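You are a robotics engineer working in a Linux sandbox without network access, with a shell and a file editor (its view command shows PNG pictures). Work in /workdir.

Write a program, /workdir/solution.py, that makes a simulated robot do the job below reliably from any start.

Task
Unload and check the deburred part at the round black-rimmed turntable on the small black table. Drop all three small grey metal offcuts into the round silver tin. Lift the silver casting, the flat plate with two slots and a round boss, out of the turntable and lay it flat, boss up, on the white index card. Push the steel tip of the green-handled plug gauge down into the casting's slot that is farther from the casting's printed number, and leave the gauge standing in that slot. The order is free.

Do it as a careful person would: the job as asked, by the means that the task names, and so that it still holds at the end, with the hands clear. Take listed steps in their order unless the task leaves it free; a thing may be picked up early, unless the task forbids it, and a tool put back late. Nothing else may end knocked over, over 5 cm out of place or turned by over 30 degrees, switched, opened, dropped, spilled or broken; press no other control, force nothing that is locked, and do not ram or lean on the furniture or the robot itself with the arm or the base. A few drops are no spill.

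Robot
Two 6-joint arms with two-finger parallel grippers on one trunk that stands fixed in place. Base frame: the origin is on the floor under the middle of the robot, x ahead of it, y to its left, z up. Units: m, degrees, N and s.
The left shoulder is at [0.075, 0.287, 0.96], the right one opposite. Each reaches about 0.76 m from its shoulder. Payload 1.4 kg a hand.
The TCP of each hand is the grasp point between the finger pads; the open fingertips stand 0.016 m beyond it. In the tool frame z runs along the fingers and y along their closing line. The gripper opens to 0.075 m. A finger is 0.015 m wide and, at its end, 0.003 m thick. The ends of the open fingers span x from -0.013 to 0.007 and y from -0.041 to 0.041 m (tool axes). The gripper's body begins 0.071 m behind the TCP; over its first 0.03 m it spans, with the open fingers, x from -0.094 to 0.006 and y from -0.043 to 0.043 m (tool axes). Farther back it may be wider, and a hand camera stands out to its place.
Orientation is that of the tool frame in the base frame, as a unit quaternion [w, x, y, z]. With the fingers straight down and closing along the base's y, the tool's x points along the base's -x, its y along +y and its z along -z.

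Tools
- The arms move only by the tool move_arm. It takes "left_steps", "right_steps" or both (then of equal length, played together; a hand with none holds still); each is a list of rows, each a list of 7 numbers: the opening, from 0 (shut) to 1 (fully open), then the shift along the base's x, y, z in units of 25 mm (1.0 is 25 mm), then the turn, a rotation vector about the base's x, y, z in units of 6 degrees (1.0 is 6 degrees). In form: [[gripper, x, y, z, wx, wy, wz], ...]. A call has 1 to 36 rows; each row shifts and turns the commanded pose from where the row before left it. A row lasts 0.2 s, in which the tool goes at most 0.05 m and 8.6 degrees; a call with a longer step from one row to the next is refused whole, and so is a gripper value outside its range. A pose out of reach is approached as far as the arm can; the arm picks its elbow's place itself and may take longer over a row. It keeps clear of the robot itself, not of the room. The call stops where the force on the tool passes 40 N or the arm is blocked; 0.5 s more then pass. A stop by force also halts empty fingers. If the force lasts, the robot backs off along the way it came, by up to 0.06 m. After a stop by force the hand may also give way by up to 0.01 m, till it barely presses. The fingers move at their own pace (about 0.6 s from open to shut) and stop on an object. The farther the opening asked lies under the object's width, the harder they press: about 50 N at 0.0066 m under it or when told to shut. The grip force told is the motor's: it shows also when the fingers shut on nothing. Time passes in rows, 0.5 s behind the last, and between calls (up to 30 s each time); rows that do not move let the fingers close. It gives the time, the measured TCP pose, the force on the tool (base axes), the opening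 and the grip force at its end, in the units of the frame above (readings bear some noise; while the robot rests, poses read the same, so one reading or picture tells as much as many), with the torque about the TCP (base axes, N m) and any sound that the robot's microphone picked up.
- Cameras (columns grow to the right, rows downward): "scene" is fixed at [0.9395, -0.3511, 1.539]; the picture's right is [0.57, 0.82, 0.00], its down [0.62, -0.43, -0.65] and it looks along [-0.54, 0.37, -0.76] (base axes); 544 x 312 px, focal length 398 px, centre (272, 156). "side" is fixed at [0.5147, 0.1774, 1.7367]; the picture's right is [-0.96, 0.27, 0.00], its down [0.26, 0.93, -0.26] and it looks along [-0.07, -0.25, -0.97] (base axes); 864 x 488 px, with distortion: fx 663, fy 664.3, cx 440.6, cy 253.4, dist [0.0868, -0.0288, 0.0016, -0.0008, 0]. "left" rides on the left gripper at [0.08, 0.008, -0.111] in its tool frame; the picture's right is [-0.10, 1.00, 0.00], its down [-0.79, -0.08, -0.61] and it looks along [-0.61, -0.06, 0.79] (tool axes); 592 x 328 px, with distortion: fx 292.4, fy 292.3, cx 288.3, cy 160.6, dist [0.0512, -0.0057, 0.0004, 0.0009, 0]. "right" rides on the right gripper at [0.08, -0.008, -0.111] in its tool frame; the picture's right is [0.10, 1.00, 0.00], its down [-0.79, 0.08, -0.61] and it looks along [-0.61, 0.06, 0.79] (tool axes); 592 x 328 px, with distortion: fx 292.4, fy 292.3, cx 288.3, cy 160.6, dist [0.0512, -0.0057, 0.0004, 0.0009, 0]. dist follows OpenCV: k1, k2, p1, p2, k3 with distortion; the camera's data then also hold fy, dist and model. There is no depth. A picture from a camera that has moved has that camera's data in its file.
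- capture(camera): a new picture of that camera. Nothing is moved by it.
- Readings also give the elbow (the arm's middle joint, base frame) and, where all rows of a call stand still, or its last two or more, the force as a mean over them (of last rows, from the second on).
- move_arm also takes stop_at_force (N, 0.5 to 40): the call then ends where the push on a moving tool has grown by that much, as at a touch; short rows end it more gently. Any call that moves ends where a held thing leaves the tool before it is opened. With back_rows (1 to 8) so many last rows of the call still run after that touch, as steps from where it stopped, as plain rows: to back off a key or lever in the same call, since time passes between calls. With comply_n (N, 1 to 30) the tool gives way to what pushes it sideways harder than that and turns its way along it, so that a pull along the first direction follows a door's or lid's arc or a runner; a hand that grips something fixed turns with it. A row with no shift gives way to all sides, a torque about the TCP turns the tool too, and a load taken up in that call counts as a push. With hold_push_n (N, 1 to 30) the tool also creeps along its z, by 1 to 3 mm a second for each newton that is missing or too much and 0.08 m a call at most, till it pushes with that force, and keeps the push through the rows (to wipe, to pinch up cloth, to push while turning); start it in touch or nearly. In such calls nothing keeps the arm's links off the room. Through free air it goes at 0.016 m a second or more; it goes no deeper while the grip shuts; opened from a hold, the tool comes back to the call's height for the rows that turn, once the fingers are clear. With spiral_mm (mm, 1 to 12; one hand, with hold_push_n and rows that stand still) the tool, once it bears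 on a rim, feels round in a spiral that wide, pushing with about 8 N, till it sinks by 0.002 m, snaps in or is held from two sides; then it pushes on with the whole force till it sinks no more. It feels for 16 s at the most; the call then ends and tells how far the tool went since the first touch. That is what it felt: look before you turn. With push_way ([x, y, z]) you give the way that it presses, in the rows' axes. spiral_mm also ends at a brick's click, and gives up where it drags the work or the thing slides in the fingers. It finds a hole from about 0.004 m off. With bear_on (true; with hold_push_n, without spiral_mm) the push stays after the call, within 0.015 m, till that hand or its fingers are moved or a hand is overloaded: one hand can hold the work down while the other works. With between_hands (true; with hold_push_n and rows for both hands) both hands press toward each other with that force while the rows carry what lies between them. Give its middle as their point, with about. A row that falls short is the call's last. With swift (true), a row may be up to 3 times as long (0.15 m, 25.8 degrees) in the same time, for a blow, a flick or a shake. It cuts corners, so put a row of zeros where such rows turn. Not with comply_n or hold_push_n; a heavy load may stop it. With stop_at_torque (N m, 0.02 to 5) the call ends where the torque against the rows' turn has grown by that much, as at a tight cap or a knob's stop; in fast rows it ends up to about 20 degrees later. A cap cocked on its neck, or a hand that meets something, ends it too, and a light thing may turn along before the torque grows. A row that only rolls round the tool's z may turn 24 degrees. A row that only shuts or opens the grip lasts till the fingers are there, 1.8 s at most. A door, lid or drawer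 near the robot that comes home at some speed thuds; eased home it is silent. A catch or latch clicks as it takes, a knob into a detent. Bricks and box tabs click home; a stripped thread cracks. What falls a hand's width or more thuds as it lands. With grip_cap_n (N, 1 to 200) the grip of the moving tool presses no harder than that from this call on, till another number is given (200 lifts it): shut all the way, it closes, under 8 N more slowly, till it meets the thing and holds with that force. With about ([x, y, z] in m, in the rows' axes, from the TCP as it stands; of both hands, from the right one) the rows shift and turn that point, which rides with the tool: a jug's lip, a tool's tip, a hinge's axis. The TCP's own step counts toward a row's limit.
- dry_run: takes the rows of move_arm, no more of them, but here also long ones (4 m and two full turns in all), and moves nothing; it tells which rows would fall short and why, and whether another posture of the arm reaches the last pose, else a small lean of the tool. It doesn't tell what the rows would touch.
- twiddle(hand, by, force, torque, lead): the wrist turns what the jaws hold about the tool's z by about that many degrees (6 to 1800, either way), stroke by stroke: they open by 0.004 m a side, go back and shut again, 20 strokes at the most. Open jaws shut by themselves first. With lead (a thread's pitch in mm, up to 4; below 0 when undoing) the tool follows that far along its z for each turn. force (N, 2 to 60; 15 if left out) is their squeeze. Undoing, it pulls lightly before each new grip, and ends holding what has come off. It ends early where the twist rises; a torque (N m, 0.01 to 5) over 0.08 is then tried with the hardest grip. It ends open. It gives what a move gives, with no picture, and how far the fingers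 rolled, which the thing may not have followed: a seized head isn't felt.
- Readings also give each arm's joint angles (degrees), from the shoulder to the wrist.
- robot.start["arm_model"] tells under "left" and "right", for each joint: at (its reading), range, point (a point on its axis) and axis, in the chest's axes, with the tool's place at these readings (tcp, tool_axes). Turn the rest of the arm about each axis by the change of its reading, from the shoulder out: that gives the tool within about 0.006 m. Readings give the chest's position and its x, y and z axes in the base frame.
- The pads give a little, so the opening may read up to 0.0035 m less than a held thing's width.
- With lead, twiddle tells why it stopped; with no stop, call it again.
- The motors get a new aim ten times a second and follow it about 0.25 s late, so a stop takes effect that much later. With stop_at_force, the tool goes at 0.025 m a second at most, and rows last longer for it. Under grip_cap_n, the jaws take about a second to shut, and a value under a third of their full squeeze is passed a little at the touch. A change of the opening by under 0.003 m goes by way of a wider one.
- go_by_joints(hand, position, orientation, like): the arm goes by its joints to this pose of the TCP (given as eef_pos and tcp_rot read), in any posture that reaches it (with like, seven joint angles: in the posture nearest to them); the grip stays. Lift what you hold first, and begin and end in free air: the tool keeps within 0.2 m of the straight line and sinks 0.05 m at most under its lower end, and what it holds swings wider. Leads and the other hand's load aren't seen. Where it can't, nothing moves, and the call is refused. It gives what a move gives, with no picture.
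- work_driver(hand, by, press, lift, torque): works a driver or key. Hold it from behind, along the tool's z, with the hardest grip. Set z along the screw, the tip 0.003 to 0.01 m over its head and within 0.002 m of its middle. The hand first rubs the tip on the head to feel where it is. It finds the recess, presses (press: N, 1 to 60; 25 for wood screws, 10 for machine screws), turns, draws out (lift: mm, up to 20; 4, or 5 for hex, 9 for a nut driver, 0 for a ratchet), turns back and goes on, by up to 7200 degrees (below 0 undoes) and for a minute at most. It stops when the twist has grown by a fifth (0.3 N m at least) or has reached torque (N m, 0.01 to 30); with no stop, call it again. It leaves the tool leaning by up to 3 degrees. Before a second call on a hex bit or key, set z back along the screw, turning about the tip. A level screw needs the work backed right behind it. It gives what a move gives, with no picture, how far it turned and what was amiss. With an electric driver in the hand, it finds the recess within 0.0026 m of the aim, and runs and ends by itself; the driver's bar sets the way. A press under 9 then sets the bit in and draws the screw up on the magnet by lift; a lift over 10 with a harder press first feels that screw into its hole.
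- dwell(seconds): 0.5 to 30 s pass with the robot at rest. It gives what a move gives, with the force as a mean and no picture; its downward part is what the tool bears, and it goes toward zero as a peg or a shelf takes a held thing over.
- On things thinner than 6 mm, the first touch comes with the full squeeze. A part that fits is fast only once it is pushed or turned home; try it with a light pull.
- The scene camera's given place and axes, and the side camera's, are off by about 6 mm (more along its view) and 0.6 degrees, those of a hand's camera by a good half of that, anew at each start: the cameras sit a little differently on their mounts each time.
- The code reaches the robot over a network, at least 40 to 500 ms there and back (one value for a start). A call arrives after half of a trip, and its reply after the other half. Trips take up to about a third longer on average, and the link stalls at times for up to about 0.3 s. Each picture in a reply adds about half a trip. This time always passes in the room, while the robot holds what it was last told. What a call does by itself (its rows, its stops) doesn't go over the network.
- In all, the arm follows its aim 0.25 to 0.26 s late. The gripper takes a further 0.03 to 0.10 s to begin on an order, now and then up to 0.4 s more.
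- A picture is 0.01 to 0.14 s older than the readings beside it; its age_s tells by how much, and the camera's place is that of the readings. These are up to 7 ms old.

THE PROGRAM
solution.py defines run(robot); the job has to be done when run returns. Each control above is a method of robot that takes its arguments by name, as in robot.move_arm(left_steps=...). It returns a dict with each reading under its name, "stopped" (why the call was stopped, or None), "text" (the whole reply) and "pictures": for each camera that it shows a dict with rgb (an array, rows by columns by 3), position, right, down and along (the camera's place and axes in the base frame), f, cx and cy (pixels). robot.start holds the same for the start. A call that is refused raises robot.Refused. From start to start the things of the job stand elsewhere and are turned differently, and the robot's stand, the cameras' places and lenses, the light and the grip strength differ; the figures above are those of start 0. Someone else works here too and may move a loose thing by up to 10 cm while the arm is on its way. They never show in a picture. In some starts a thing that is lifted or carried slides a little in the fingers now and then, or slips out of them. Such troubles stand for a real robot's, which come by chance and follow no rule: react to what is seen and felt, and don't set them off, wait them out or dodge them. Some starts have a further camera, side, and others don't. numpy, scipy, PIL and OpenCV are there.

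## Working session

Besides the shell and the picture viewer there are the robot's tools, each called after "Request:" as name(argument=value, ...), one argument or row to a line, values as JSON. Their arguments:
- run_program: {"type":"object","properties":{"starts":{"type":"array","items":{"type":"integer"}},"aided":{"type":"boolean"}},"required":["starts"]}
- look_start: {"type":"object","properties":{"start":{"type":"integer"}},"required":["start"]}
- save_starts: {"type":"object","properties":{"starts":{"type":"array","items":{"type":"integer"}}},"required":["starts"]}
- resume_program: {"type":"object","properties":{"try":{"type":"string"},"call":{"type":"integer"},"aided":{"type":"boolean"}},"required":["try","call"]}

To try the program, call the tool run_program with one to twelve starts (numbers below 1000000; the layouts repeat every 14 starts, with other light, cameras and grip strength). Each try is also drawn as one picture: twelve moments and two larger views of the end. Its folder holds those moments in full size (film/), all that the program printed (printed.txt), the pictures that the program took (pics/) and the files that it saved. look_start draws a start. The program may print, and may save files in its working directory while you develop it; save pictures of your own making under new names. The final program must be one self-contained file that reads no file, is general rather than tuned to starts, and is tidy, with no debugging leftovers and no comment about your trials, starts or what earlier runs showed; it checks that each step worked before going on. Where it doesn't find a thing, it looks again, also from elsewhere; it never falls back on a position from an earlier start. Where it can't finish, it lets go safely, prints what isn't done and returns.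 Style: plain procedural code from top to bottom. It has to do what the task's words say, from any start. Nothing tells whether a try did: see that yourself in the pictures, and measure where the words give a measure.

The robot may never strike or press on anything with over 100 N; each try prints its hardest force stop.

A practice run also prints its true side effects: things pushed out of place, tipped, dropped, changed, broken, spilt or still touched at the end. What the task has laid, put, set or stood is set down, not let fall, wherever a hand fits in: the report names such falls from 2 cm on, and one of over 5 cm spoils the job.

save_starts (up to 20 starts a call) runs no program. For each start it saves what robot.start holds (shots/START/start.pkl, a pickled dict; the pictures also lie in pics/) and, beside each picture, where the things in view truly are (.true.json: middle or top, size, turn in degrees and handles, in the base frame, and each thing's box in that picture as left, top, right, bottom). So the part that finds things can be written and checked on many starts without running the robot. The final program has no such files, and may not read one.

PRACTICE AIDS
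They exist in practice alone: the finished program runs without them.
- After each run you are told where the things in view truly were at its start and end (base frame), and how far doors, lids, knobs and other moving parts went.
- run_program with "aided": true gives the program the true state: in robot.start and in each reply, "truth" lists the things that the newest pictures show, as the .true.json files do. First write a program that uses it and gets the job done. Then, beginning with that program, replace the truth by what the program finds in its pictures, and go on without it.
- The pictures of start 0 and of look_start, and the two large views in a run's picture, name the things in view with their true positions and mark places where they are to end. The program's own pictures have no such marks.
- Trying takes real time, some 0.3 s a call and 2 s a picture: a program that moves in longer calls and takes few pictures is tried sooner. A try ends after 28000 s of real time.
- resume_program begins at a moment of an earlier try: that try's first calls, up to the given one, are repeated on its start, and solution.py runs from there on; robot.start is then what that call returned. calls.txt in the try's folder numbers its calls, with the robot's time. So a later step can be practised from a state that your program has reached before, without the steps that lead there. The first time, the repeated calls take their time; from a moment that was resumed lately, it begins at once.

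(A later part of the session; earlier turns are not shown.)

```bash
cd /workdir && cat src/3_*.py
```

```text
# ---------------------------------------------------------------- the arms' geometry
# Joint angles are in degrees: base, shoulder, elbow, wrist, swing and roll, all zero when stretched upward.

UPPER_ARM, FOREARM, WRIST = 0.264, 0.2522, 0.0739
WRIST_IN_TOOL = np.array([-0.044, 0.0, -0.1664])
JOINT_RANGE = np.array([[-100, -40, 20, -70, -83, -114], [100, 112, 150, 97.5, 83, 114]])
STIFFNESS = np.radians([80, 80, 80, 10, 10, 10])    # N m per degree
FRICTION = np.array([0.25, 0.7, 0.6, 0.3, 0.25, 0.35])
GRIP_WIDTHS = dict(offcut=(0.004, 0.025), casting=(0.02, 0.045), gauge=(0.008, 0.02))


def joints_for(arm, T):
    """The joint angles for a pose, or for each of a stack of poses."""
    x, y, z, place = np.moveaxis(T[..., :3, :], (-1, -2), (0, 1))
    wrist = (place + x * WRIST_IN_TOOL[0] + z * WRIST_IN_TOOL[2]).T - arm["base"]
    base = np.arctan2(wrist[..., 1], wrist[..., 0])
    cos, sin = np.cos(base), np.sin(base)
    pitch = np.arctan2(z[0] * cos + z[1] * sin, -z[2])
    level = -np.array([np.cos(pitch) * cos, np.cos(pitch) * sin, np.sin(pitch)])
    ahead = np.hypot(wrist[..., 0], wrist[..., 1]) - 0.02 - WRIST * np.sin(pitch)
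    above = wrist[..., 2] + WRIST * np.cos(pitch)
    bend = (ahead ** 2 + above ** 2 - UPPER_ARM ** 2 - FOREARM ** 2) / (2 * UPPER_ARM * FOREARM)
    elbow = np.arccos(np.clip(bend, -1, 1))
    shoulder = np.arctan2(ahead, above) - np.arctan2(FOREARM * np.sin(elbow), UPPER_ARM + FOREARM * np.cos(elbow))
    swing = np.arcsin(np.clip(z[0] * sin - z[1] * cos, -1, 1))
    roll = np.arctan2(-(y * level).sum(0), (x * level).sum(0))
    return np.degrees([base, shoulder, elbow, np.pi - pitch - shoulder - elbow, swing, roll]).T


def link_frames(arm, joints):
    """The frame at each joint, and last the tool's."""
    offsets, frames = (arm["base"], (0.02, 0, 0), UP * UPPER_ARM, UP * FOREARM, UP * WRIST, (0, 0, 0)), [np.eye(4)]
    for offset, axis, angle in zip(offsets, "zyyyxz", joints):
        frames.append(frames[-1] @ pose(offset) @ turned(axis, angle))
    return frames[1:] + [frames[-1] @ pose(-WRIST_IN_TOOL)]


def range_left(arm, T):
    """How many degrees the joint nearest to its limit has left at a pose as it would be read."""
    joints = joints_for(arm, T)
    return np.minimum(joints - JOINT_RANGE[0], JOINT_RANGE[1] - joints).min(-1)


def jacobian(arm, joints, point=(0, 0, 0)):
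    """The step of a point in the tool frame for a radian of each joint."""
    frames = np.array(link_frames(arm, joints))
    axes = frames[range(6), :3, [2, 1, 1, 1, 0, 2]]
    return np.c_[np.cross(axes, apply(frames[6], point) - frames[:6, :3, 3]), axes].T


def sag(arm, joints):
    """How far each joint gives way to the load."""
    return -jacobian(arm, joints, arm["load_point"])[2] * arm["load"] / STIFFNESS


def error_terms(arm, T):
    """How offsets, own weight, load and a shifted frame each move the hand away from a pose as it is read."""
    joints = joints_for(arm, T)
    twists, own = np.radians(jacobian(arm, joints)), -jacobian(arm, joints, (-0.04, 0, -0.1))[2]
    frame = np.eye(6)
    frame[:3, 3:] = np.cross(np.eye(3), T[:3, 3] - [0.55, 0, TABLE_HEIGHT]).T
    return np.c_[twists, twists * own, twists * sag(arm, joints) * STIFFNESS, frame, np.kron(np.eye(2), T[:3, :3])]


ERROR_USUAL = np.r_[0, 0, 0.3, 0.8, 0, 0, 0, 0.5, 1, 1, 1, 0, 0, 0.03, 0.05, 0.3, 0.3, 0, np.zeros(12)]
ERROR_SPREAD = np.r_[0.5, 0.6, 0.8, 1.2, 0.8, 0.8, 0, 1, 1.5, 3, 3, 3, 0, 0.06, 0.1, 0.4, 0.4, 0.4,
                     spread(5, 0.4, 4, 0.3), spread(1, 0.4)]
ERROR_LOCAL = spread(1.2, 0.3)


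def nearness(T, poses):
    """One for equal poses, falling to zero as they part."""
    return np.exp(-(((poses - T)[..., :3, :] * [1, 1, 1, 10]) ** 2).sum((-1, -2)))


def hand_error(arm, T):
    """The step from a pose as it is read to where the hand truly is."""
    return error_terms(arm, T) @ arm["errors"] + nearness(T, arm["seen_at"]) @ arm["local_errors"]


def learn_error(arm, error, covariance):
    """Add a measured error at the present pose and refit the arm's errors as a Gaussian process."""
    arm["samples"].append((arm["read"], error_terms(arm, arm["read"]), error, covariance))
    poses, terms, errors, covariances = (np.array(column) for column in zip(*arm["samples"]))
    terms = np.vstack(terms)
    local = np.kron([nearness(T, poses) for T in poses], np.diag(ERROR_LOCAL ** 2))
    gains = np.linalg.solve(terms * ERROR_SPREAD ** 2 @ terms.T + local + block_diag(*covariances),
                            errors.ravel() - terms @ ERROR_USUAL)
    arm.update(errors=ERROR_USUAL + ERROR_SPREAD ** 2 * (gains @ terms), seen_at=poses,
               local_errors=gains.reshape(-1, 6) * ERROR_LOCAL ** 2)


def true_pose(arm):
    return nudge(arm["read"], hand_error(arm, arm["read"]))


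def as_read(arm, T):
    """What the arm reads when the hand truly is at T."""
    return nudge(T, -hand_error(arm, nudge(T, -hand_error(arm, T))))


def reaches(arm, *poses):
    return all(range_left(arm, T) > -8 and range_left(arm, as_read(arm, T)) > 1.5 for T in poses)


def hand_at(T, opening):
    return dict(kind="hand", model=hand_model(round(opening * 1000)), T=T)


LINKS = [model([], [prism(circle(x, 0, radius, 8), -45, length * 1000 + 40)])
         for x, radius, length in ((0, 55, UPPER_ARM), (-25, 65, FOREARM), (0, 50, WRIST))]
LINK_POINTS = [surface_points(link["solids"], 0.035) for link in LINKS]


def arm_body(arm, T=None):
    """The hand and the links as things, where they are or with the hand at T."""
    T, opening = (true_pose(arm), arm["width"]) if T is None else (T, FULL_OPENING)
    frames = link_frames(arm, joints_for(arm, T))
    return [hand_at(T, opening), *(dict(kind="link", model=link, T=frame) for link, frame in zip(LINKS, frames[1:]))]


def clearance(arm, T, opening, things, load=None, grip=None):
    """The least gap between things and an arm with its hand at T, load included; the other arm gets more room."""
    points = hand_model(round(opening * 1000))["points"]
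    if load:
        points = np.r_[points, apply(grip, SURFACES[load["kind"]])]
    gap = depth_outside(apply(T, points), things).min()
    bodies = [thing for thing in things if thing["kind"] in ("hand", "link")]
    if bodies:
        frames = link_frames(arm, joints_for(arm, T))
        links = np.vstack([apply(frame, points) for frame, points in zip(frames[2:], LINK_POINTS[1:])])
        gap = min(gap, depth_outside(links, bodies, 0.08).min() - 0.028)
    return gap


# ---------------------------------------------------------------- moving

def take_readings(cell, reply):
    """Note the arms' readings; fingers that have closed much further have lost what they held."""
    for side, arm in cell["arms"].items():
        w, x, y, z = reply[side + "_tcp_rot"]
        arm.update(read=pose(reply[side + "_eef_pos"], Rotation.from_quat([x, y, z, w]).as_matrix()),
                   width=reply[side + "_gripper_width"], force=np.array(reply[side + "_wrist_force"]))
        if arm["held"] and arm["width"] < GRIP_WIDTHS[arm["held"]["kind"]][0]:
            arm.update(held=None, load=0)
        if arm["held"]:
            arm["held"]["T"] = true_pose(arm) @ arm["grip"]


def leading(arm, share):
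    """The command that bears a share of the load's weight with the hand where it is."""
    joints = joints_for(arm, arm["read"])
    return link_frames(arm, joints - share * sag(arm, joints))[-1]


def share_borne(arm):
    """How much of the load's weight the present command bears."""
    height = arm["read"][2, 3]
    return (arm["command"][2, 3] - height) / max(leading(arm, 1)[2, 3] - height, 0.001)


def send(cell, arm, aims):
    """Command a series of poses, one a row; tells whether the call ran to its end."""
    for first in range(0, len(aims), 36):
        poses = [arm["command"], *aims[first:first + 36]]
        rows = [[arm["opening"] / FULL_OPENING, *(step[:3] / 0.025), *(np.degrees(step[3:]) / 6)]
                for step in map(step_between, poses, poses[1:])]
        try:
            reply = cell["robot"].move_arm(**{arm["side"] + "_steps": np.array(rows).tolist()})
        except cell["robot"].Refused:
            return False
        arm["command"] = poses[-1]
        take_readings(cell, reply)
        if reply["stopped"]:
            # The pose at the stop becomes the command, and a load then pulls the hand down from it.
            take_readings(cell, cell["robot"].dwell(seconds=0.5))
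            arm["command"] = leading(arm, np.clip(share_borne(arm) - 1, 0, 0.85))
            return False
        if "out of reach" in reply["text"]:
            arm["command"] = leading(arm, 1)
            return False
    return True


def path_length(start, end):
    """The length of a step, with a degree counted as 5 mm."""
    step = step_between(start, end)
    return max(np.linalg.norm(step[:3]), np.degrees(np.linalg.norm(step[3:])) * 0.005)


def straight(start, end, spacing=0.015):
    step, count = step_between(start, end), int(path_length(start, end) / spacing) + 1
    return [nudge(start, step * k / count) for k in range(1, count + 1)]


def bear(cell, arm, share):
    """Take up or hand over a share of the load's weight, slowly and without moving the hand."""
    send(cell, arm, straight(arm["command"], leading(arm, share), 0.006))


def follow(cell, arm, path, pace, learn=True):
    """Run along poses as they are read, at most pace a row, leading each joint by its friction and sag.

    A hand that falls much farther behind its command in one call counts as blocked. So most of a load's
    weight is taken up first, and under load the lead for friction is taken back at the end.
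    """
    if arm["load"] and share_borne(arm) < 0.6:
        bear(cell, arm, 0.8)
    path = [arm["read"], *path]
    joints = joints_for(arm, np.array(path))
    marks = np.cumsum([0] + [path_length(a, b) + 1e-9 for a, b in zip(path, path[1:])])
    stops = [marks[-1]]
    while stops[0] > 0:
        stops.insert(0, stops[0] - min(pace, 0.0015 + marks[-1] - stops[0], 0.004 + 0.7 * stops[0]))
    reached, way, aims = joints[0], np.zeros(6), [arm["command"]]
    lead = joints_for(arm, arm["command"]) - reached + sag(arm, reached)
    for stop in stops[1:]:
        wanted = np.array([np.interp(stop, marks, angles) for angles in joints.T])
        moving = np.abs(wanted - reached) > 0.08 * FRICTION
        way, reached = np.where(moving, np.sign(wanted - reached), way), np.where(moving, wanted, reached)
        lead = np.where(moving, way * arm["friction"] * (1 + arm["load"] / 12), lead)
        aims += straight(aims[-1], link_frames(arm, reached + lead - sag(arm, reached))[-1], 0.042)
    if arm["load"]:
        aims += [aims[-1], link_frames(arm, reached + 0.2 * lead - sag(arm, reached))[-1]]
    done = send(cell, arm, aims[1:])
    arm["way"] = np.where(way, way, arm["way"])
    if done and learn:
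        short = np.clip(reached - joints_for(arm, arm["read"]), -3, 3) * np.abs(way)
        friction = np.clip(arm["friction"] + 0.4 * way * short, 0.3 * FRICTION, 2 * FRICTION)
        drift = short - way * (friction - arm["friction"])
        arm.update(friction=friction, command=link_frames(arm, joints_for(arm, arm["command"]) - drift)[-1])
    return done


MISS_WEIGHTS = np.array([1, 1, 1, 0.05, 0.05, 0.05])


def correction(arm, miss):
    """The pose that makes up for a miss with few joints, since each may overshoot, most if it turns back."""
    joints, options = joints_for(arm, arm["read"]), []
    effects = np.radians(jacobian(arm, joints)) * MISS_WEIGHTS[:, None]
    for used in list(product((0, 1), repeat=6))[1:]:
        change = np.linalg.lstsq(effects * used, miss, rcond=1e-6)[0]
        doubt = FRICTION * np.where(change * arm["way"] < 0, 0.25, 0.08) * used + 0.1 * np.abs(change)
        options.append((((effects @ change - miss) ** 2).sum() + ((effects * doubt) ** 2).sum(), change))
    return link_frames(arm, joints + min(options, key=lambda option: option[0])[1])[-1]


def settle(cell, arm, goal, within):
    """Close in on a true pose through free air until the readings agree; fails if it stays well off."""
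    aim = as_read(arm, goal)
    for tries_left in range(6, -1, -1):
        miss = step_between(arm["read"], aim) * MISS_WEIGHTS
        if np.linalg.norm(miss) < within or not tries_left or not follow(cell, arm, [correction(arm, miss)], 0.005):
            break
    return np.linalg.norm(miss) < within + 0.004


def move_straight(cell, arm, goal, pace=0.008, within=None):
    """Go straight to a true pose; without a tolerance the hand may meet something at the end."""
    done = follow(cell, arm, straight(arm["read"], as_read(arm, goal)), pace, learn=within is not None)
    return done and (within is None or settle(cell, arm, goal, within))


def set_opening(cell, arm, opening):
    if opening != arm["opening"]:
        arm["opening"] = opening
        send(cell, arm, [arm["command"]])


def backed_off(T, height):
    """A hand pose drawn back to a height above itself, halfway between upward and along the fingers."""
    way = UP - T[:3, 2]
    return pose(way / way[2] * height) @ T


def withdraw(cell, arm, height):
    move_straight(cell, arm, backed_off(true_pose(arm), height), 0.012)


def other_arm(cell, arm):
    return cell["arms"]["left" if arm["side"] == "right" else "right"]


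def parking_pose(cell, arm):
    y = one(cell, "table")["T"][1, 3] + 0.13 if arm["side"] == "left" else -0.42
    return pose((0.27, y, 0.98)) @ hand_pose(0, 0)


def obstacles(cell, arm, without=None, parked=False):
    """All that an arm has to keep clear of, the other arm as it stands or parked."""
    other = other_arm(cell, arm)
    return [*others(cell, arm["held"], without), *cell["room"],
            *arm_body(other, parking_pose(cell, other) if parked else None)]


def air_over_table(cell):
    """The layer in which a thing may turn up that someone has moved."""
    return dict(kind="air", model=MODELS["air"], T=one(cell, "table")["T"])


def routes(arm, start, end):
    """Ways between two poses as they are read: straight ones, then by the joints, ever higher."""
    line = straight(start, end)
    part = np.arange(1, len(line) + 1) / len(line)
    hump = np.clip(np.minimum(part, 1 - part) * 4, 0, 1) ** 0.6
    first, last = joints_for(arm, start), joints_for(arm, end)
    for height in (0, 0.015, 0.03, 0.05, 0.08, 0.12, 0.18):
        if np.abs(first - last).max() < 90:
            yield [raised(T, height * h) for T, h in zip(line, hump)]
        lift = np.array([0, -110 * height, 0, 0, 0, 0])
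        yield [link_frames(arm, first + k * (last - first) + h * lift)[-1] for k, h in zip(part, hump)]


def travel(cell, arm, goal, low=False, within=0.003):
    """Take the hand to a true pose by a way that keeps clear of everything; low ways are for loads."""
    things, end = obstacles(cell, arm) + ([] if low else [air_over_table(cell)]), as_read(arm, goal)
    margin, pace = (0.012, 0.025) if low else (0.018, 0.038)

    def gap(T):
        return clearance(arm, nudge(T, hand_error(arm, T)), arm["width"], things, arm["held"], arm["grip"])

    ends = [(T, gap(T)) for T in (arm["read"], end)]
    least_range = min(0, range_left(arm, arm["read"]))
    best, most = None, -0.004
    for path in routes(arm, arm["read"], end):
        if range_left(arm, np.array(path)).min() >= least_range:
            spare = min(gap(T) - min(margin, *(g - 0.002 + 0.2 * distance(T, E) for E, g in ends)) for T in path)
            if spare > most:
                best, most = path, spare
            if spare >= 0:
                break
    return best is not None and follow(cell, arm, best, pace) and settle(cell, arm, goal, within)


def best_option(options, penalty):
    """Of options given as (cost, ...), the least sum of cost and penalty and its option; None if all are barred."""
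    best, least = None, np.inf
    for cost, *option in sorted(options, key=lambda option: option[0]):
        if cost >= least:
            break
        total = cost + penalty(*option)
        if total < least:
            best, least = option, total
    return least, best


def tightness(gap, least, enough):
    """A penalty for a narrow gap."""
    return np.where(gap < least, np.inf, 3 * (np.maximum(enough - gap, 0) / (enough - least)) ** 2)
```

```bash
cd /workdir && cat src/4_*.py
```

```text
# ---------------------------------------------------------------- finding things

ON_TABLE = pose(UP * TABLE_HEIGHT)
SLIDING = spread(4, 6, 0.2, 0.1)
GAUGE_LYING = raised(ON_TABLE, 0.007) @ turned("y", -90) @ pose(-UP * 0.057)
LEAST_SUPPORT = dict(casting=0.4, tin=0.35, card=0.5, gauge=0.3, offcut=0.3)

# How things rest, with the yaws to try: as they usually do, and as they may after a fall.
RESTS = dict(casting=[(raised(ON_TABLE, height), range(0, 360, 4)) for height in (0.057, 0.001)],
             card=[(ON_TABLE, range(0, 180, 3))],
             tin=[(ON_TABLE, [0])],
             offcut=[(raised(ON_TABLE, 0.004), range(0, 360, 12))])
ODD_RESTS = dict(casting=[(raised(ON_TABLE, half * np.sin(np.radians(slope))) @ turned(axis, sign * slope),
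                           range(0, 360, 5))
                          for (axis, half), slope, sign in product((("x", 0.05), ("y", 0.084)), (10, 23), (1, -1))],
                 offcut=[(raised(ON_TABLE, 0.007) @ turned("x", turn), range(0, 180, 12)) for turn in (90, -90)])


def middle(thing):
    return apply(thing["T"], UP * 0.0425) if thing["kind"] == "gauge" else thing["T"][:3, 3]


def freedom(thing):
    """How a thing's pose may differ from a guess."""
    return spread(4, 4, 3, 4) if middle(thing)[2] > TABLE_HEIGHT + 0.008 else SLIDING


def gauge_pose(centre, axis):
    """The gauge with the middle of its handle at a point, and its x as nearly upward as can be."""
    across = unit(np.cross(axis, UP + [1e-3, 0, 0]))
    return pose(centre - 0.057 * axis, np.c_[np.cross(across, axis), across, axis])


def gauge_guesses(views, region, things, heights):
    """Poses of the gauge, tip either way, along the greenest patches at some heights over the table."""
    points = np.vstack([plane_grid(*region, TABLE_HEIGHT + height, 0.0025).reshape(-1, 3) for height in heights])
    green = np.array([sample(view["tone"], project(view, points.reshape(len(heights), -1, 3)))[..., 3].ravel()
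                      * in_sight(view, points) for view in views])
    some = green.max(0) > 0.3
    if not some.any():
        return []
    points, guesses = points[some], []
    visible = np.array([visible_cells(view, points[None], things)[0] for view in views])
    green = (green[:, some] * visible).sum(0) / (visible.sum(0) + 0.5)
    for _ in range(2):
        near = np.linalg.norm(points - points[green.argmax()], axis=1) < 0.06
        handle = points[near & (green > max(green.max() * (0.5 if len(heights) == 1 else 0.75), 0.2))]
        if len(handle) > 25:
            axis = np.linalg.svd(handle - handle.mean(0), full_matrices=False)[2][0]
            guesses += [gauge_pose(handle.mean(0), axis * way) for way in (1, -1)]
        green[near] = 0
    return guesses


def search(cell, kind, views, things, odd=False):
    """Things of a kind that the views show on the table in usual or in odd poses, best first."""
    table = one(cell, "table")
    corners = apply(table["T"], at_height(TABLE_TOP / 1000, 0))
    region, small = (corners.min(0), corners.max(0)), kind == "offcut"
    if kind == "gauge":
        guesses = gauge_guesses(views, region, things, np.arange(0.007, 0.09, 0.004) if odd else [0.007])
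    else:
        cell_size, count = (0.0015, 10) if small else (0.003, 1 if odd else 3)
        guesses = [T for rest, yaws in (ODD_RESTS if odd else RESTS).get(kind, [])
                   for T in scan(views, kind, rest, region, yaws, things, cell_size, 0.015, count)]
    found = []
    for T in guesses:
        thing = new_thing(kind, T)
        overlap = (depth_outside(apply(T, SURFACES[kind]), things) < -0.002).mean()
        if inside_table(table, middle(thing)) > 0 and overlap < (0.3 if odd and not small else 0.05):
            thing["support"] = refine(views, thing, things, freedom(thing), search=not small)[0]
            found.append(thing)
    return sorted((thing for thing in found if thing["support"] > LEAST_SUPPORT[kind]), key=lambda t: -t["support"])


def find_table(views):
    """The table, with the views corrected by it; None if they don't show it."""
    found = []
    for view in views:
        for T in scan([view], "table", ON_TABLE, ((0.1, -0.7), (1.1, 0.6)), range(-44, 45, 2), [], 0.004, 0.04, 3):
            table = new_thing("table", T)
            found.append((refine([view], table, [], spread(6, 1.5, 6, 0.6))[0], table))
    value, table = max(found, key=lambda f: f[0], default=(0, None))
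    if value < 0.4:
        return None
    table["T"] = flat_pose(*table["T"][:2, 3], TABLE_HEIGHT, heading(table["T"][:3, 0]))
    free = [(view, view["T"], spread(6, 0.6)) for view in views] + [(table, table["T"], spread(20, 3, 0.1, 0.01))]
    for view in views:
        register(view, [table], spread(8, 0.8))
    fit(views, [table], free, (2, 1.5, 1.2, 1))
    return table


def find_again(cell, kind, views, odd=False):
    """Search the table for a thing of a kind and enter it; what isn't found is no longer sure."""
    thing = one(cell, kind)
    rest = [other for other in others(cell, thing) if other["sure"] or other["kind"] != "offcut"]
    found = search(cell, kind, views, rest)
    if odd and not (found and found[0]["support"] > 1.5 * LEAST_SUPPORT[kind]):
        found = sorted(found + search(cell, kind, views, rest, odd), key=lambda other: -other["support"])
    if thing:
        thing.update(found[0] if found else dict(sure=False))
    else:
        cell["things"] += found[:1]


def is_in_tin(cell, thing):
    return any(distance(thing["T"], tin["T"]) < 0.045 for tin in all_of(cell, "tin"))


def find_offcuts(cell, views, odd):
    """Enter the offcuts that lie on the table; if none does, count those in the tin."""
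    cell["things"], found = others(cell, *[thing for thing in all_of(cell, "offcut") if not is_held(cell, thing)]), []
    wanted = cell["offcuts left"] - len(all_of(cell, "offcut"))
    for oddly in (False, True)[:(1 + odd) * (wanted > 0)]:
        found += search(cell, "offcut", views, cell["things"], oddly)
    found.sort(key=lambda thing: -thing["support"])
    found = [thing for k, thing in enumerate(found) if all(distance(thing["T"], b["T"]) > 0.012 for b in found[:k])]
    cell["things"] += [thing for thing in found if not is_in_tin(cell, thing)][:wanted]
    if not all_of(cell, "offcut"):
        cell["offcuts left"] = np.clip(3 - len(found), 0, cell["offcuts left"])


def confirm(cell, thing, views, deviations):
    """Correct a thing's pose where the views show it. It is no longer sure if they should show it but don't."""
    trial = dict(thing)
    value, count = refine(views, trial, others(cell, thing), deviations)
    if value > LEAST_SUPPORT[thing["kind"]] and count > 12:
        thing.update(T=trial["T"], sure=True)
    elif count > (20 if thing["kind"] == "offcut" else 30):
        thing["sure"] = False
    return thing["sure"]


def all_in_place(cell, views):
    """Check the loose things against new views, and find those again that someone has moved."""
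    in_place = True
    for thing in others(cell, one(cell, "table")):
        if not thing["sure"] or support(views, [thing], others(cell, thing))[0] > LEAST_SUPPORT[thing["kind"]]:
            continue
        before = thing["T"]
        if not confirm(cell, thing, views, freedom(thing)):
            if thing["kind"] == "offcut":
                found = search(cell, "offcut", views, others(cell, thing))
                found = [other for other in found if distance(other["T"], before) < 0.13 and not is_in_tin(cell, other)]
                thing.update(found[0] if found else {})
            else:
                find_again(cell, thing["kind"], views)
        in_place &= thing["sure"] and distance(thing["T"], before) < 0.005
    return in_place


# ---------------------------------------------------------------- looking

RAILS = 262    # the picture row from which on a hand's camera sees its own gripper
SURVEY_SPOTS = [[("right", -0.12, -0.28), ("right", -0.11, -0.14), ("left", -0.12, 0.03)],
                [("right", -0.05, -0.30), ("right", -0.14, -0.20), ("right", 0.02, -0.12),
                 ("left", -0.15, -0.04), ("left", 0.02, 0.05)]]


def camera_mount(arm, picture):
    """Where a hand's camera truly sits in the tool frame, by the outline of the open fingers."""
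    view = make_view(picture)
    view["T"] = np.linalg.inv(arm["read"]) @ view["T"]
    view["pivot"], view["valid"][RAILS:] = view["T"][:3, 3], False
    given = view["T"]
    value, _ = register(view, [dict(model=finger_outline(), T=np.eye(4))], spread(3, 0.35))
    return view["T"] if value > 0.4 else given


def capture(cell, camera):
    return make_view(cell["robot"].capture(camera=camera)["pictures"][camera])


def mask_arms(view, arms):
    for arm in arms:
        for part in arm_body(arm):
            mask_out(view, part)
    return view


def fixed_views(cell):
    return [mask_arms(dict(capture(cell, name), T=T), cell["arms"].values()) for name, T in cell["cameras"].items()]


def hand_view(cell, arm):
    """A picture from a hand's camera; the things in it correct where the hand is taken to be."""
    view, T = capture(cell, arm["side"]), true_pose(arm)
    view.update(T=T @ arm["mount"], pivot=T[:3, 3])
    view["valid"][RAILS:] = False
    mask_out(view, dict(T=T, model=dict(solids=hand_at(T, arm["width"])["model"]["solids"][:4])))
    mask_arms(view, [other_arm(cell, arm)])
    landmarks = [thing for thing in cell["things"] if thing["sure"]]
    expected, rest = view["T"], others(cell, *landmarks)
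    for deviations in (spread(2.5, 0.6), spread(7, 2))[len(arm["samples"]) < 2:]:
        view["T"] = expected
        value, count = register(view, landmarks, deviations, rest)
        if value > 0.4 and count > 15:
            information = fit([view], landmarks, [(view, expected, deviations)], (1.2,), rest)
            covariance = np.linalg.inv(information / 4 + np.diag(spread(30, 8) ** -2.0))
            error = step_between(arm["read"], view["T"] @ np.linalg.inv(arm["mount"]))
            learn_error(arm, error, covariance + np.diag(spread(0.4, 0.1) ** 2))
            break
    view["T"] = true_pose(arm) @ arm["mount"]
    if arm["held"]:
        arm["held"]["T"] = true_pose(arm) @ arm["grip"]
    return view


def all_views(cell):
    """Views from the hands that are out over the table, then from the fixed cameras."""
    return [*(hand_view(cell, arm) for arm in cell["arms"].values() if not is_parked(cell, arm)), *fixed_views(cell)]


def is_parked(cell, arm):
    return distance(true_pose(arm), parking_pose(cell, arm)) < 0.04


def park(cell, arm):
    """Take an empty hand back beside the trunk, out of the other's way."""
    if not arm["held"] and not is_parked(cell, arm) and not travel(cell, arm, parking_pose(cell, arm), within=0.02):
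        withdraw(cell, arm, 0.05)
        travel(cell, arm, parking_pose(cell, arm), within=0.02)


def plan_watch(cell, arm, targets, away, things, turn=0, along=None):
    """A hand pose whose camera sees some points from about that far away, if wished along a heading."""
    centre, options = targets.mean(0), []
    outward = heading(centre - arm["base"])
    for swing, lean, farther, aside in product(range(-75, 76, 15), range(0, 50, 8), (0, 0.04, 0.1), (0, -0.4, 0.4)):
        T = hand_pose(outward + swing, lean)
        sight = (T @ arm["mount"])[:3, :3] @ unit(np.array([aside, -0.27, 1]))
        T = pose(centre - (away + farther) * sight - apply(T, arm["mount"][:3, 3])) @ T
        askew = abs(swing - turn) / 60 if along is None else 4 * abs(sight @ turned("z", along)[:3, 1])
        options.append((askew + lean / 40 + farther / 0.05 + 2 * abs(aside), T))

    def penalty(T):
        if not reaches(arm, T):
            return np.inf
        narrow = tightness(clearance(arm, T, FULL_OPENING, things + [air_over_table(cell)]), 0.015, 0.03)
        return narrow if narrow == np.inf else narrow + 6 * hidden(targets, (T @ arm["mount"])[:3, 3], things).mean()

    return best_option(options, penalty)[1]


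def watch(cell, arm, targets, away, avoid=(), **wishes):
    """Point a free hand's camera at some points, clear of further things to avoid."""
    plan = plan_watch(cell, arm, targets, away, obstacles(cell, arm) + list(avoid), **wishes)
    if plan and travel(cell, arm, *plan, within=0.02):
        set_opening(cell, arm, FULL_OPENING)
        return True
    return False


def survey(cell):
    """Look the table over with the free hands and the fixed cameras, each time from other places."""
    views, number = [], cell["surveys"]
    cell["surveys"] += 1
    for side, x, y in SURVEY_SPOTS[number % 2]:
        arm, spot = cell["arms"][side], apply(one(cell, "table")["T"], [(x, y, 0.01)])
        if not arm["held"]:
            park(cell, other_arm(cell, arm))
            if watch(cell, arm, spot, 0.24, turn=(0, 30, -30)[number % 3]):
                views.append(hand_view(cell, arm))
    views += fixed_views(cell)
    for kind in ("casting", "tin", "card", "gauge"):
        thing = one(cell, kind)
        if not thing or not (is_held(cell, thing) or confirm(cell, thing, views, freedom(thing))):
            find_again(cell, kind, views, odd=number > 0)
    find_offcuts(cell, views, odd=number > 0)


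def is_known(cell, *kinds):
    return all(one(cell, kind) and one(cell, kind)["sure"] for kind in kinds)


def look_for(cell, *kinds):
    """Survey the table, twice if need be, until the places of some kinds of things are sure."""
    for _ in range(2):
        if not is_known(cell, *kinds):
            survey(cell)
    return is_known(cell, *kinds)
```

```bash
cd /workdir && sed -n 1,380p src/5_*.py
```

```text
# ---------------------------------------------------------------- picking up and setting down

HOVER = 0.06


def just_above_table(T, opening, gap):
    """A hand pose shifted up or down till its fingertips are that far from the table."""
    tips = [(x, y * (opening / 2 + 0.003), 0.016) for x in (-0.007, 0.007) for y in (-1, 1)]
    return raised(T, TABLE_HEIGHT + gap - apply(T, tips)[:, 2].min())


def low_obstacles(cell, arm, without=None):
    """Obstacles for planning work right on the table's top, with the other arm parked."""
    table, *things = obstacles(cell, arm, without, parked=True)
    top, *fixtures = table["model"]["solids"]
    return [dict(table, model=dict(solids=[top]), T=raised(table["T"], -0.007)),
            dict(table, model=dict(solids=fixtures)), *things]


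def grasp_penalty(cell, arm, T, opening, things, height):
    """Bars a hand pose that can't be reached, and counts narrow gaps and earlier failures against it."""
    if not reaches(arm, T, backed_off(T, height)):
        return np.inf
    narrow = 0
    for rise in (0, 0.02, 0.04):
        narrow = max(narrow, tightness(clearance(arm, backed_off(T, rise), opening, things), 0.002, 0.008))
        if narrow == np.inf:
            break
    return narrow + (max(12 - range_left(arm, T), 0) / 8) ** 2 + 2 * (nearness(T, cell["failed grasps"]) ** 10).sum()


def go(cell, arm, goal, low=False, within=0.006):
    """Travel to a pose, if need be after parking the other hand; fails also if a load is lost on the way."""
    held = arm["held"]
    arrived = travel(cell, arm, goal, low, within)
    if not arrived and arm["held"] is held:
        park(cell, other_arm(cell, arm))
        arrived = travel(cell, arm, goal, low, within)
    return arrived and arm["held"] is held


def approach(cell, arm, thing, grasp, opening, height):
    """Bring the open fingers round a thing, looking on the way; fails if anything is not as expected."""
    relative = np.linalg.inv(thing["T"]) @ grasp
    if not go(cell, arm, backed_off(grasp, height)):
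        return False
    set_opening(cell, arm, opening)
    views = [hand_view(cell, arm), *fixed_views(cell)]
    if not all_in_place(cell, views) or not confirm(cell, thing, views[:1], freedom(thing) / 2):
        return False
    if (move_straight(cell, arm, backed_off(thing["T"] @ relative, 0.02), 0.012, within=0.004)
            and confirm(cell, thing, [hand_view(cell, arm)], freedom(thing) / 2)
            and move_straight(cell, arm, thing["T"] @ relative, within=0.0015)):
        return True
    withdraw(cell, arm, 0.04)
    return False


def take(cell, arm, thing, grasp, opening, height):
    """Grip a thing; tells whether the fingers hold something of its width."""
    if approach(cell, arm, thing, grasp, opening, height):
        set_opening(cell, arm, 0)
        thing["sure"] = False
        least, most = GRIP_WIDTHS[thing["kind"]]
        if least < arm["width"] < most:
            arm.update(held=thing, grip=np.linalg.inv(true_pose(arm)) @ thing["T"], taken_at=true_pose(arm))
            return True
        set_opening(cell, arm, opening)
        withdraw(cell, arm, height)
    cell["failed grasps"] = np.r_[cell["failed grasps"], [grasp]]
    return False


def measure_load(cell, arm, views):
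    """Find how the held thing sits in the hand, where it may have slid; tells whether it was seen."""
    thing, results = arm["held"], []
    for deviations in (spread(2.5, 3), spread(7, 9)):
        trial = dict(thing)
        results.append((refine(views, trial, others(cell, thing), deviations)[0], trial["T"]))
        if results[-1][0] > 1.5 * LEAST_SUPPORT[thing["kind"]]:
            break
    value, T = results[-1] if results[-1][0] > 1.15 * results[0][0] else results[0]
    if value > LEAST_SUPPORT[thing["kind"]]:
        thing["T"], arm["grip"] = T, np.linalg.inv(true_pose(arm)) @ T
    return value > LEAST_SUPPORT[thing["kind"]]


def lift(cell, arm, height):
    """Raise what has just been gripped and see how it sits; tells whether it is still held."""
    move_straight(cell, arm, raised(true_pose(arm), height), 0.005, within=0.005)
    if arm["held"]:
        measure_load(cell, arm, [hand_view(cell, arm), *fixed_views(cell)])
    return arm["held"] is not None


def lower(cell, arm, goal):
    """Bring the held thing down to where a hand pose would put it; tells whether it has got there."""
    place = goal @ arm["grip"]
    move_straight(cell, arm, raised(goal, 0.015), 0.01, within=0.003)
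    if arm["held"] and measure_load(cell, arm, all_views(cell)) and reaches(arm, place @ np.linalg.inv(arm["grip"])):
        goal = place @ np.linalg.inv(arm["grip"])
    for height, pace, within in ((0.005, 0.005, 0.002), (-0.002, 0.003, None)):
        if arm["held"]:
            move_straight(cell, arm, raised(goal, height), pace, within)
    return arm["held"] is not None and true_pose(arm)[2, 3] < goal[2, 3] + 0.008


def let_go(cell, arm, play):
    """Hand a load's weight over to what it rests on, and open the fingers by some play."""
    if arm["load"]:
        bear(cell, arm, 0)
    arm.update(held=None, load=0)
    set_opening(cell, arm, arm["width"] + play)


def leave(cell, arm):
    """Let go of the held thing where it rests, draw back and see how it has come to lie."""
    thing = arm["held"]
    let_go(cell, arm, 0.021)
    withdraw(cell, arm, 0.04)
    confirm(cell, thing, all_views(cell), spread(3, 4, 2, 3))


def put_back(cell, arm):
    """Set a thing that is still held down where it was taken, or else on whatever is under it."""
    if arm["held"] and go(cell, arm, raised(arm["taken_at"], 0.03), low=True):
        lower(cell, arm, arm["taken_at"])
    elif arm["held"]:
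        things, poses = obstacles(cell, arm), [raised(true_pose(arm), -drop) for drop in np.arange(0, 0.2, 0.002)]
        lower(cell, arm, next((T for T in poses if clearance(arm, T, arm["width"], things, arm["held"], arm["grip"])
                               < 0.001), poses[0]))
    if arm["held"]:
        leave(cell, arm)


def post_watcher(cell, arm, targets, away, avoid, **wishes):
    """Set the other hand to watch some points where an arm is going to work, or else park it."""
    park(cell, arm)
    if not watch(cell, other_arm(cell, arm), targets, away, avoid, **wishes):
        park(cell, other_arm(cell, arm))


# ---------------------------------------------------------------- offcuts

def plan_offcut_grasp(cell, offcut):
    """The arm, hand pose and opening with which to take an offcut, best across its width."""
    yaw, centre, options = heading(offcut["T"][:3, 0]), offcut["T"][:3, 3], []
    things = {side: low_obstacles(cell, arm, offcut) for side, arm in cell["arms"].items()}
    for flip, skew, lean, side, (quarter, opening, extra) in product(
            (0, 180), (0, -12, 12, -24, 24), range(-32, 49, 8), (0, -6, 6, -12, 12, -20, 20),
            ((0, 0.034, 0), (0, 0.026, 0.8), (0, 0.021, 3), (90, 0.033, 5))):
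        T = turned("z", yaw + flip + quarter + skew) @ turned("x", side) @ hand_pose(0, lean)
        T = just_above_table(pose(centre - 0.012 * T[:3, 2]) @ T, opening, 0.0015)
        cost = (skew / 15) ** 2 + (lean / 25) ** 2 + (side / 10) ** 2 + extra
        options += [(cost + np.linalg.norm(centre - arm["base"]) / 0.1, arm, T, opening)
                    for arm in cell["arms"].values()]

    def penalty(arm, T, opening):
        return grasp_penalty(cell, arm, T, opening, things[arm["side"]], HOVER)

    return best_option(options, penalty)[1]


def plan_drop(cell, arm):
    """The hand pose in which to let go of an offcut: as deep in the tin as is safe, beside those already there."""
    tin, things, options = one(cell, "tin"), obstacles(cell, arm), []
    outward = heading(tin["T"][:3, 3] - arm["base"])
    spots = at_height(np.r_[[(0, 0)], circle(0, 0, 0.009, 4), circle(0, 0, 0.017, 8)], 0)
    for swing, lean, spot, height in product((0, -25, 25, -50, 50), range(0, 49, 8), spots, (0.02, 0.03, 0.045, 0.06)):
        T = hand_pose(outward + swing, lean)
        crowding = sum(max(1 - np.linalg.norm(spot - used) / 0.024, 0) for used in cell["drop spots"])
        cost = abs(swing) / 100 + abs(lean - 16) / 50 + height / 0.012 + 2 * crowding
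        T = pose(tin["T"][:3, 3] + spot + UP * height - apply(T, arm["grip"][:3, 3])) @ T
        options.append((cost, T, 0.07 - height, spot))

    def penalty(T, rise, _):
        if not reaches(arm, T, raised(T, rise)):
            return np.inf
        return tightness(clearance(arm, T, arm["width"] + 0.012, things), 0.004, 0.012)

    return best_option(options, penalty)[1]


def drop_in_tin(cell, arm):
    """Carry the held offcut over the tin, make sure of the tin, and let go inside it."""
    for _ in range(4):
        plan = arm["held"] and look_for(cell, "tin") and plan_drop(cell, arm)
        if not plan:
            return
        (goal, rise, spot), tin = plan, one(cell, "tin")
        offset = pose(-tin["T"][:3, 3]) @ goal
        if not go(cell, arm, raised(goal, rise)):
            continue
        view = hand_view(cell, arm)
        if not confirm(cell, tin, [view], spread(3, 0.01, 0.2)):
            find_again(cell, "tin", [view, *fixed_views(cell)])
            continue
        goal = pose(tin["T"][:3, 3]) @ offset
        if move_straight(cell, arm, goal, within=0.004) and arm["held"]:
            cell["things"] = others(cell, arm["held"])
            let_go(cell, arm, 0.012)
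            cell["drop spots"].append(spot)
            cell["offcuts left"] -= 1
        move_straight(cell, arm, raised(goal, rise), 0.012)


def offcuts_are_cleared(cell):
    return cell["offcuts left"] == 0


def clear_offcuts(cell):
    surveys = cell["surveys"]
    for _ in range(12):
        if offcuts_are_cleared(cell) or cell["surveys"] > surveys + 4 or not look_for(cell, "tin"):
            return
        for offcut in sorted(all_of(cell, "offcut"), key=lambda thing: -thing["T"][1, 3]):
            plan = offcut["sure"] and plan_offcut_grasp(cell, offcut)
            if plan:
                arm, grasp, opening = plan
                park(cell, other_arm(cell, arm))
                if take(cell, arm, offcut, grasp, opening, HOVER):
                    withdraw(cell, arm, HOVER)
                    drop_in_tin(cell, arm)
                    put_back(cell, arm)
                break
        else:
            survey(cell)


# ---------------------------------------------------------------- casting

CASTING_WEIGHT = 6.3
CASTING_OPENING = 0.06
CARRY_HEIGHT = 0.075


def off_centre(card, points):
    """A cost for how far points lie from the card's middle."""
    return np.linalg.norm(apply(np.linalg.inv(card["T"]), points)[..., :2] / [0.014, 0.010], axis=-1) ** 1.5


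def casting_places(cell):
    """Costs and poses in which the casting lies on or near the card, clear of its neighbours."""
    card, size = one(cell, "card"), 0.002
    things = low_obstacles(cell, cell["arms"]["left"], one(cell, "casting"))[1:]
    grid = plane_grid(middle(card) - 0.21, middle(card) + 0.21, TABLE_HEIGHT, size)
    gaps = np.min([depth_outside(grid.reshape(-1, 3) + UP * z, things, 0.02) for z in (0.004, 0.02, 0.048)], 0)
    gaps = gaps.reshape(grid.shape[:2]).astype(np.float32)
    costs = np.where(inside_table(one(cell, "table"), grid) > 0.03, off_centre(card, grid), np.inf)
    plate, places = SURFACES["casting"][SURFACES["casting"][:, 2] < 0.001], []
    for yaw in range(-180, 180, 5):
        footprint = np.zeros((101, 101), np.uint8)
        outline = (apply(turned("z", yaw), plate)[:, [1, 0]] / size).round().astype(np.int32) + 50
        cv2.fillConvexPoly(footprint, cv2.convexHull(outline), 1)
        total = costs + tightness(cv2.erode(gaps, footprint, borderValue=0), 0.002, 0.007)
        while total.min() < np.inf:
            i, j = np.unravel_index(total.argmin(), total.shape)
            places.append((total[i, j], flat_pose(*grid[i, j] + UP * 0.002, yaw)))
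            near = 2 + int(total[i, j] / 2)
            total[max(i - near, 0):i + near + 1, max(j - near, 0):j + near + 1] = np.inf
    return places


def plan_casting_place(arm, grip, places, things):
    """The cost and the hand pose of the best place for the casting, held as given.

    The casting may come down on one long edge, since it then pivots between the pads and lies flat.
    """
    costs, poses = (np.array(column) for column in zip(*places))
    options = []
    for pivot in (0, -8, 8, -16, 16, -28, 28):
        hands = poses @ np.linalg.inv(grip) @ turned("y", pivot)
        totals = costs + (pivot / 6) ** 2 + (joints_for(arm, hands)[:, 5] / 90) ** 2
        options += [(totals[k], hands[k]) for k in np.flatnonzero(range_left(arm, hands) > -3)]

    def penalty(T):
        if not reaches(arm, T, raised(T, CARRY_HEIGHT)):
            return np.inf
        return tightness(clearance(arm, T, CASTING_OPENING, things), 0.004, 0.012)

    return best_option(sorted(options, key=lambda option: option[0])[:300], penalty)


def plan_casting_grasp(cell, places):
    """The arm and the grasp round the boss that can both lift the casting and lay it down.

    The fingers close along the casting's length, so that its weight can't swing it between the pads.
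    """
    casting, options = one(cell, "casting"), []
    things = {side: low_obstacles(cell, arm, casting) for side, arm in cell["arms"].items()}
    for arm, side, skew, lean in product(cell["arms"].values(), (-90, 90), (0, -6, 6, -12, 12), range(10, 71, 5)):
        T = casting["T"] @ pose(BOSS + UP * 0.005) @ hand_pose(side + skew, lean)
        options.append(((skew / 3) ** 2 + ((lean - 45) / 25) ** 2, arm, T))
    least = min(cost for cost, _ in places)

    def penalty(arm, T):
        if not reaches(arm, raised(T, 0.035)):
            return np.inf
        narrow = grasp_penalty(cell, arm, T, CASTING_OPENING, things[arm["side"]], 0.04)
        if narrow < np.inf:
            narrow += plan_casting_place(arm, np.linalg.inv(T) @ casting["T"], places, things[arm["side"]])[0] - least
        return narrow

    return best_option(options, penalty)[1]


def watch_card(cell, arm, grasp, places):
    """Set the other hand to watch the card, clear also of the higher poses that are commanded under load."""
    casting = one(cell, "casting")
    grip = np.linalg.inv(grasp) @ casting["T"]
    T, = plan_casting_place(arm, grip, places, low_obstacles(cell, arm, casting))[1]
    hands = T, raised(T, CARRY_HEIGHT), raised(grasp, 0.035)
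    avoid = [part for hand in (*hands, raised(T, CARRY_HEIGHT + 0.07)) for part in arm_body(arm, hand)]
    corners = apply(T @ grip, at_height(rectangle(0, 0, 0.14, 0.08), PLATE + 0.002))
    post_watcher(cell, arm, corners, 0.3, avoid + [dict(casting, T=hand @ grip) for hand in hands])


def set_down_casting(cell, arm, places):
    """Carry the held casting over its place, make sure of the card and its neighbours, and lay it down."""
    for _ in range(5):
        plan = places and plan_casting_place(arm, arm["grip"], places, low_obstacles(cell, arm))[1]
        if not plan or not go(cell, arm, raised(*plan, CARRY_HEIGHT), low=True, within=0.008):
            return
        views = all_views(cell)
        measure_load(cell, arm, views)
        if all_in_place(cell, views):
            goal = plan_casting_place(arm, arm["grip"], places, low_obstacles(cell, arm))[1]
            if not goal or path_length(*goal, *plan) > 0.06:
                continue
            if lower(cell, arm, *goal):
                leave(cell, arm)
            if not arm["held"]:
                return
            move_straight(cell, arm, raised(*goal, CARRY_HEIGHT), within=0.008)
            survey(cell)
        if not arm["held"] or not look_for(cell, "card", "tin"):
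            return
        places = casting_places(cell)


def casting_is_placed(cell):
    if not is_known(cell, "casting", "card"):
        return False
    x, y, z = np.abs(apply(np.linalg.inv(one(cell, "card")["T"]), middle(one(cell, "casting"))))
    return tilt(one(cell, "casting")["T"]) < 2.5 and x < 0.05 and y < 0.036 and z < 0.006


def place_casting(cell):
    """Lay the casting on the card; if it has to land far from the middle, take it anew and do better."""
    for _ in range(6):
        if not look_for(cell, "casting", "card"):
            return
        casting = one(cell, "casting")
        present = off_centre(one(cell, "card"), middle(casting)) if casting_is_placed(cell) else np.inf
        places = casting_places(cell) if present > 3.5 else []
        better = [place for place in places if place[0] < present - 2]
        plan = better and plan_casting_grasp(cell, better)
        if not plan and present < np.inf:
            return
        if not plan:
            survey(cell)
            continue
        arm, grasp = plan
        watch_card(cell, arm, grasp, better)
        if take(cell, arm, casting, grasp, CASTING_OPENING, 0.04):
            arm.update(load=CASTING_WEIGHT, load_point=apply(arm["grip"], (0.006, 0, 0.01)))
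            if lift(cell, arm, 0.035):
                set_down_casting(cell, arm, places)
                put_back(cell, arm)


# ---------------------------------------------------------------- the casting's number

def ink(cell, view, side):
    """How much print a view shows beside the slots on one side of the casting; None if it can't tell."""
    patch = plane_grid((-0.004, 0.032), (0.026, 0.046), PLATE, 0.0005) * [1, side, 1]
    patch = apply(one(cell, "casting")["T"], patch)
    pixels = project(view, patch)
    area = cv2.contourArea(pixels[[0, 0, -1, -1], [0, -1, -1, 0]].astype(np.float32))
    if area < 140 or not visible_cells(view, patch, cell["things"]).all():
```

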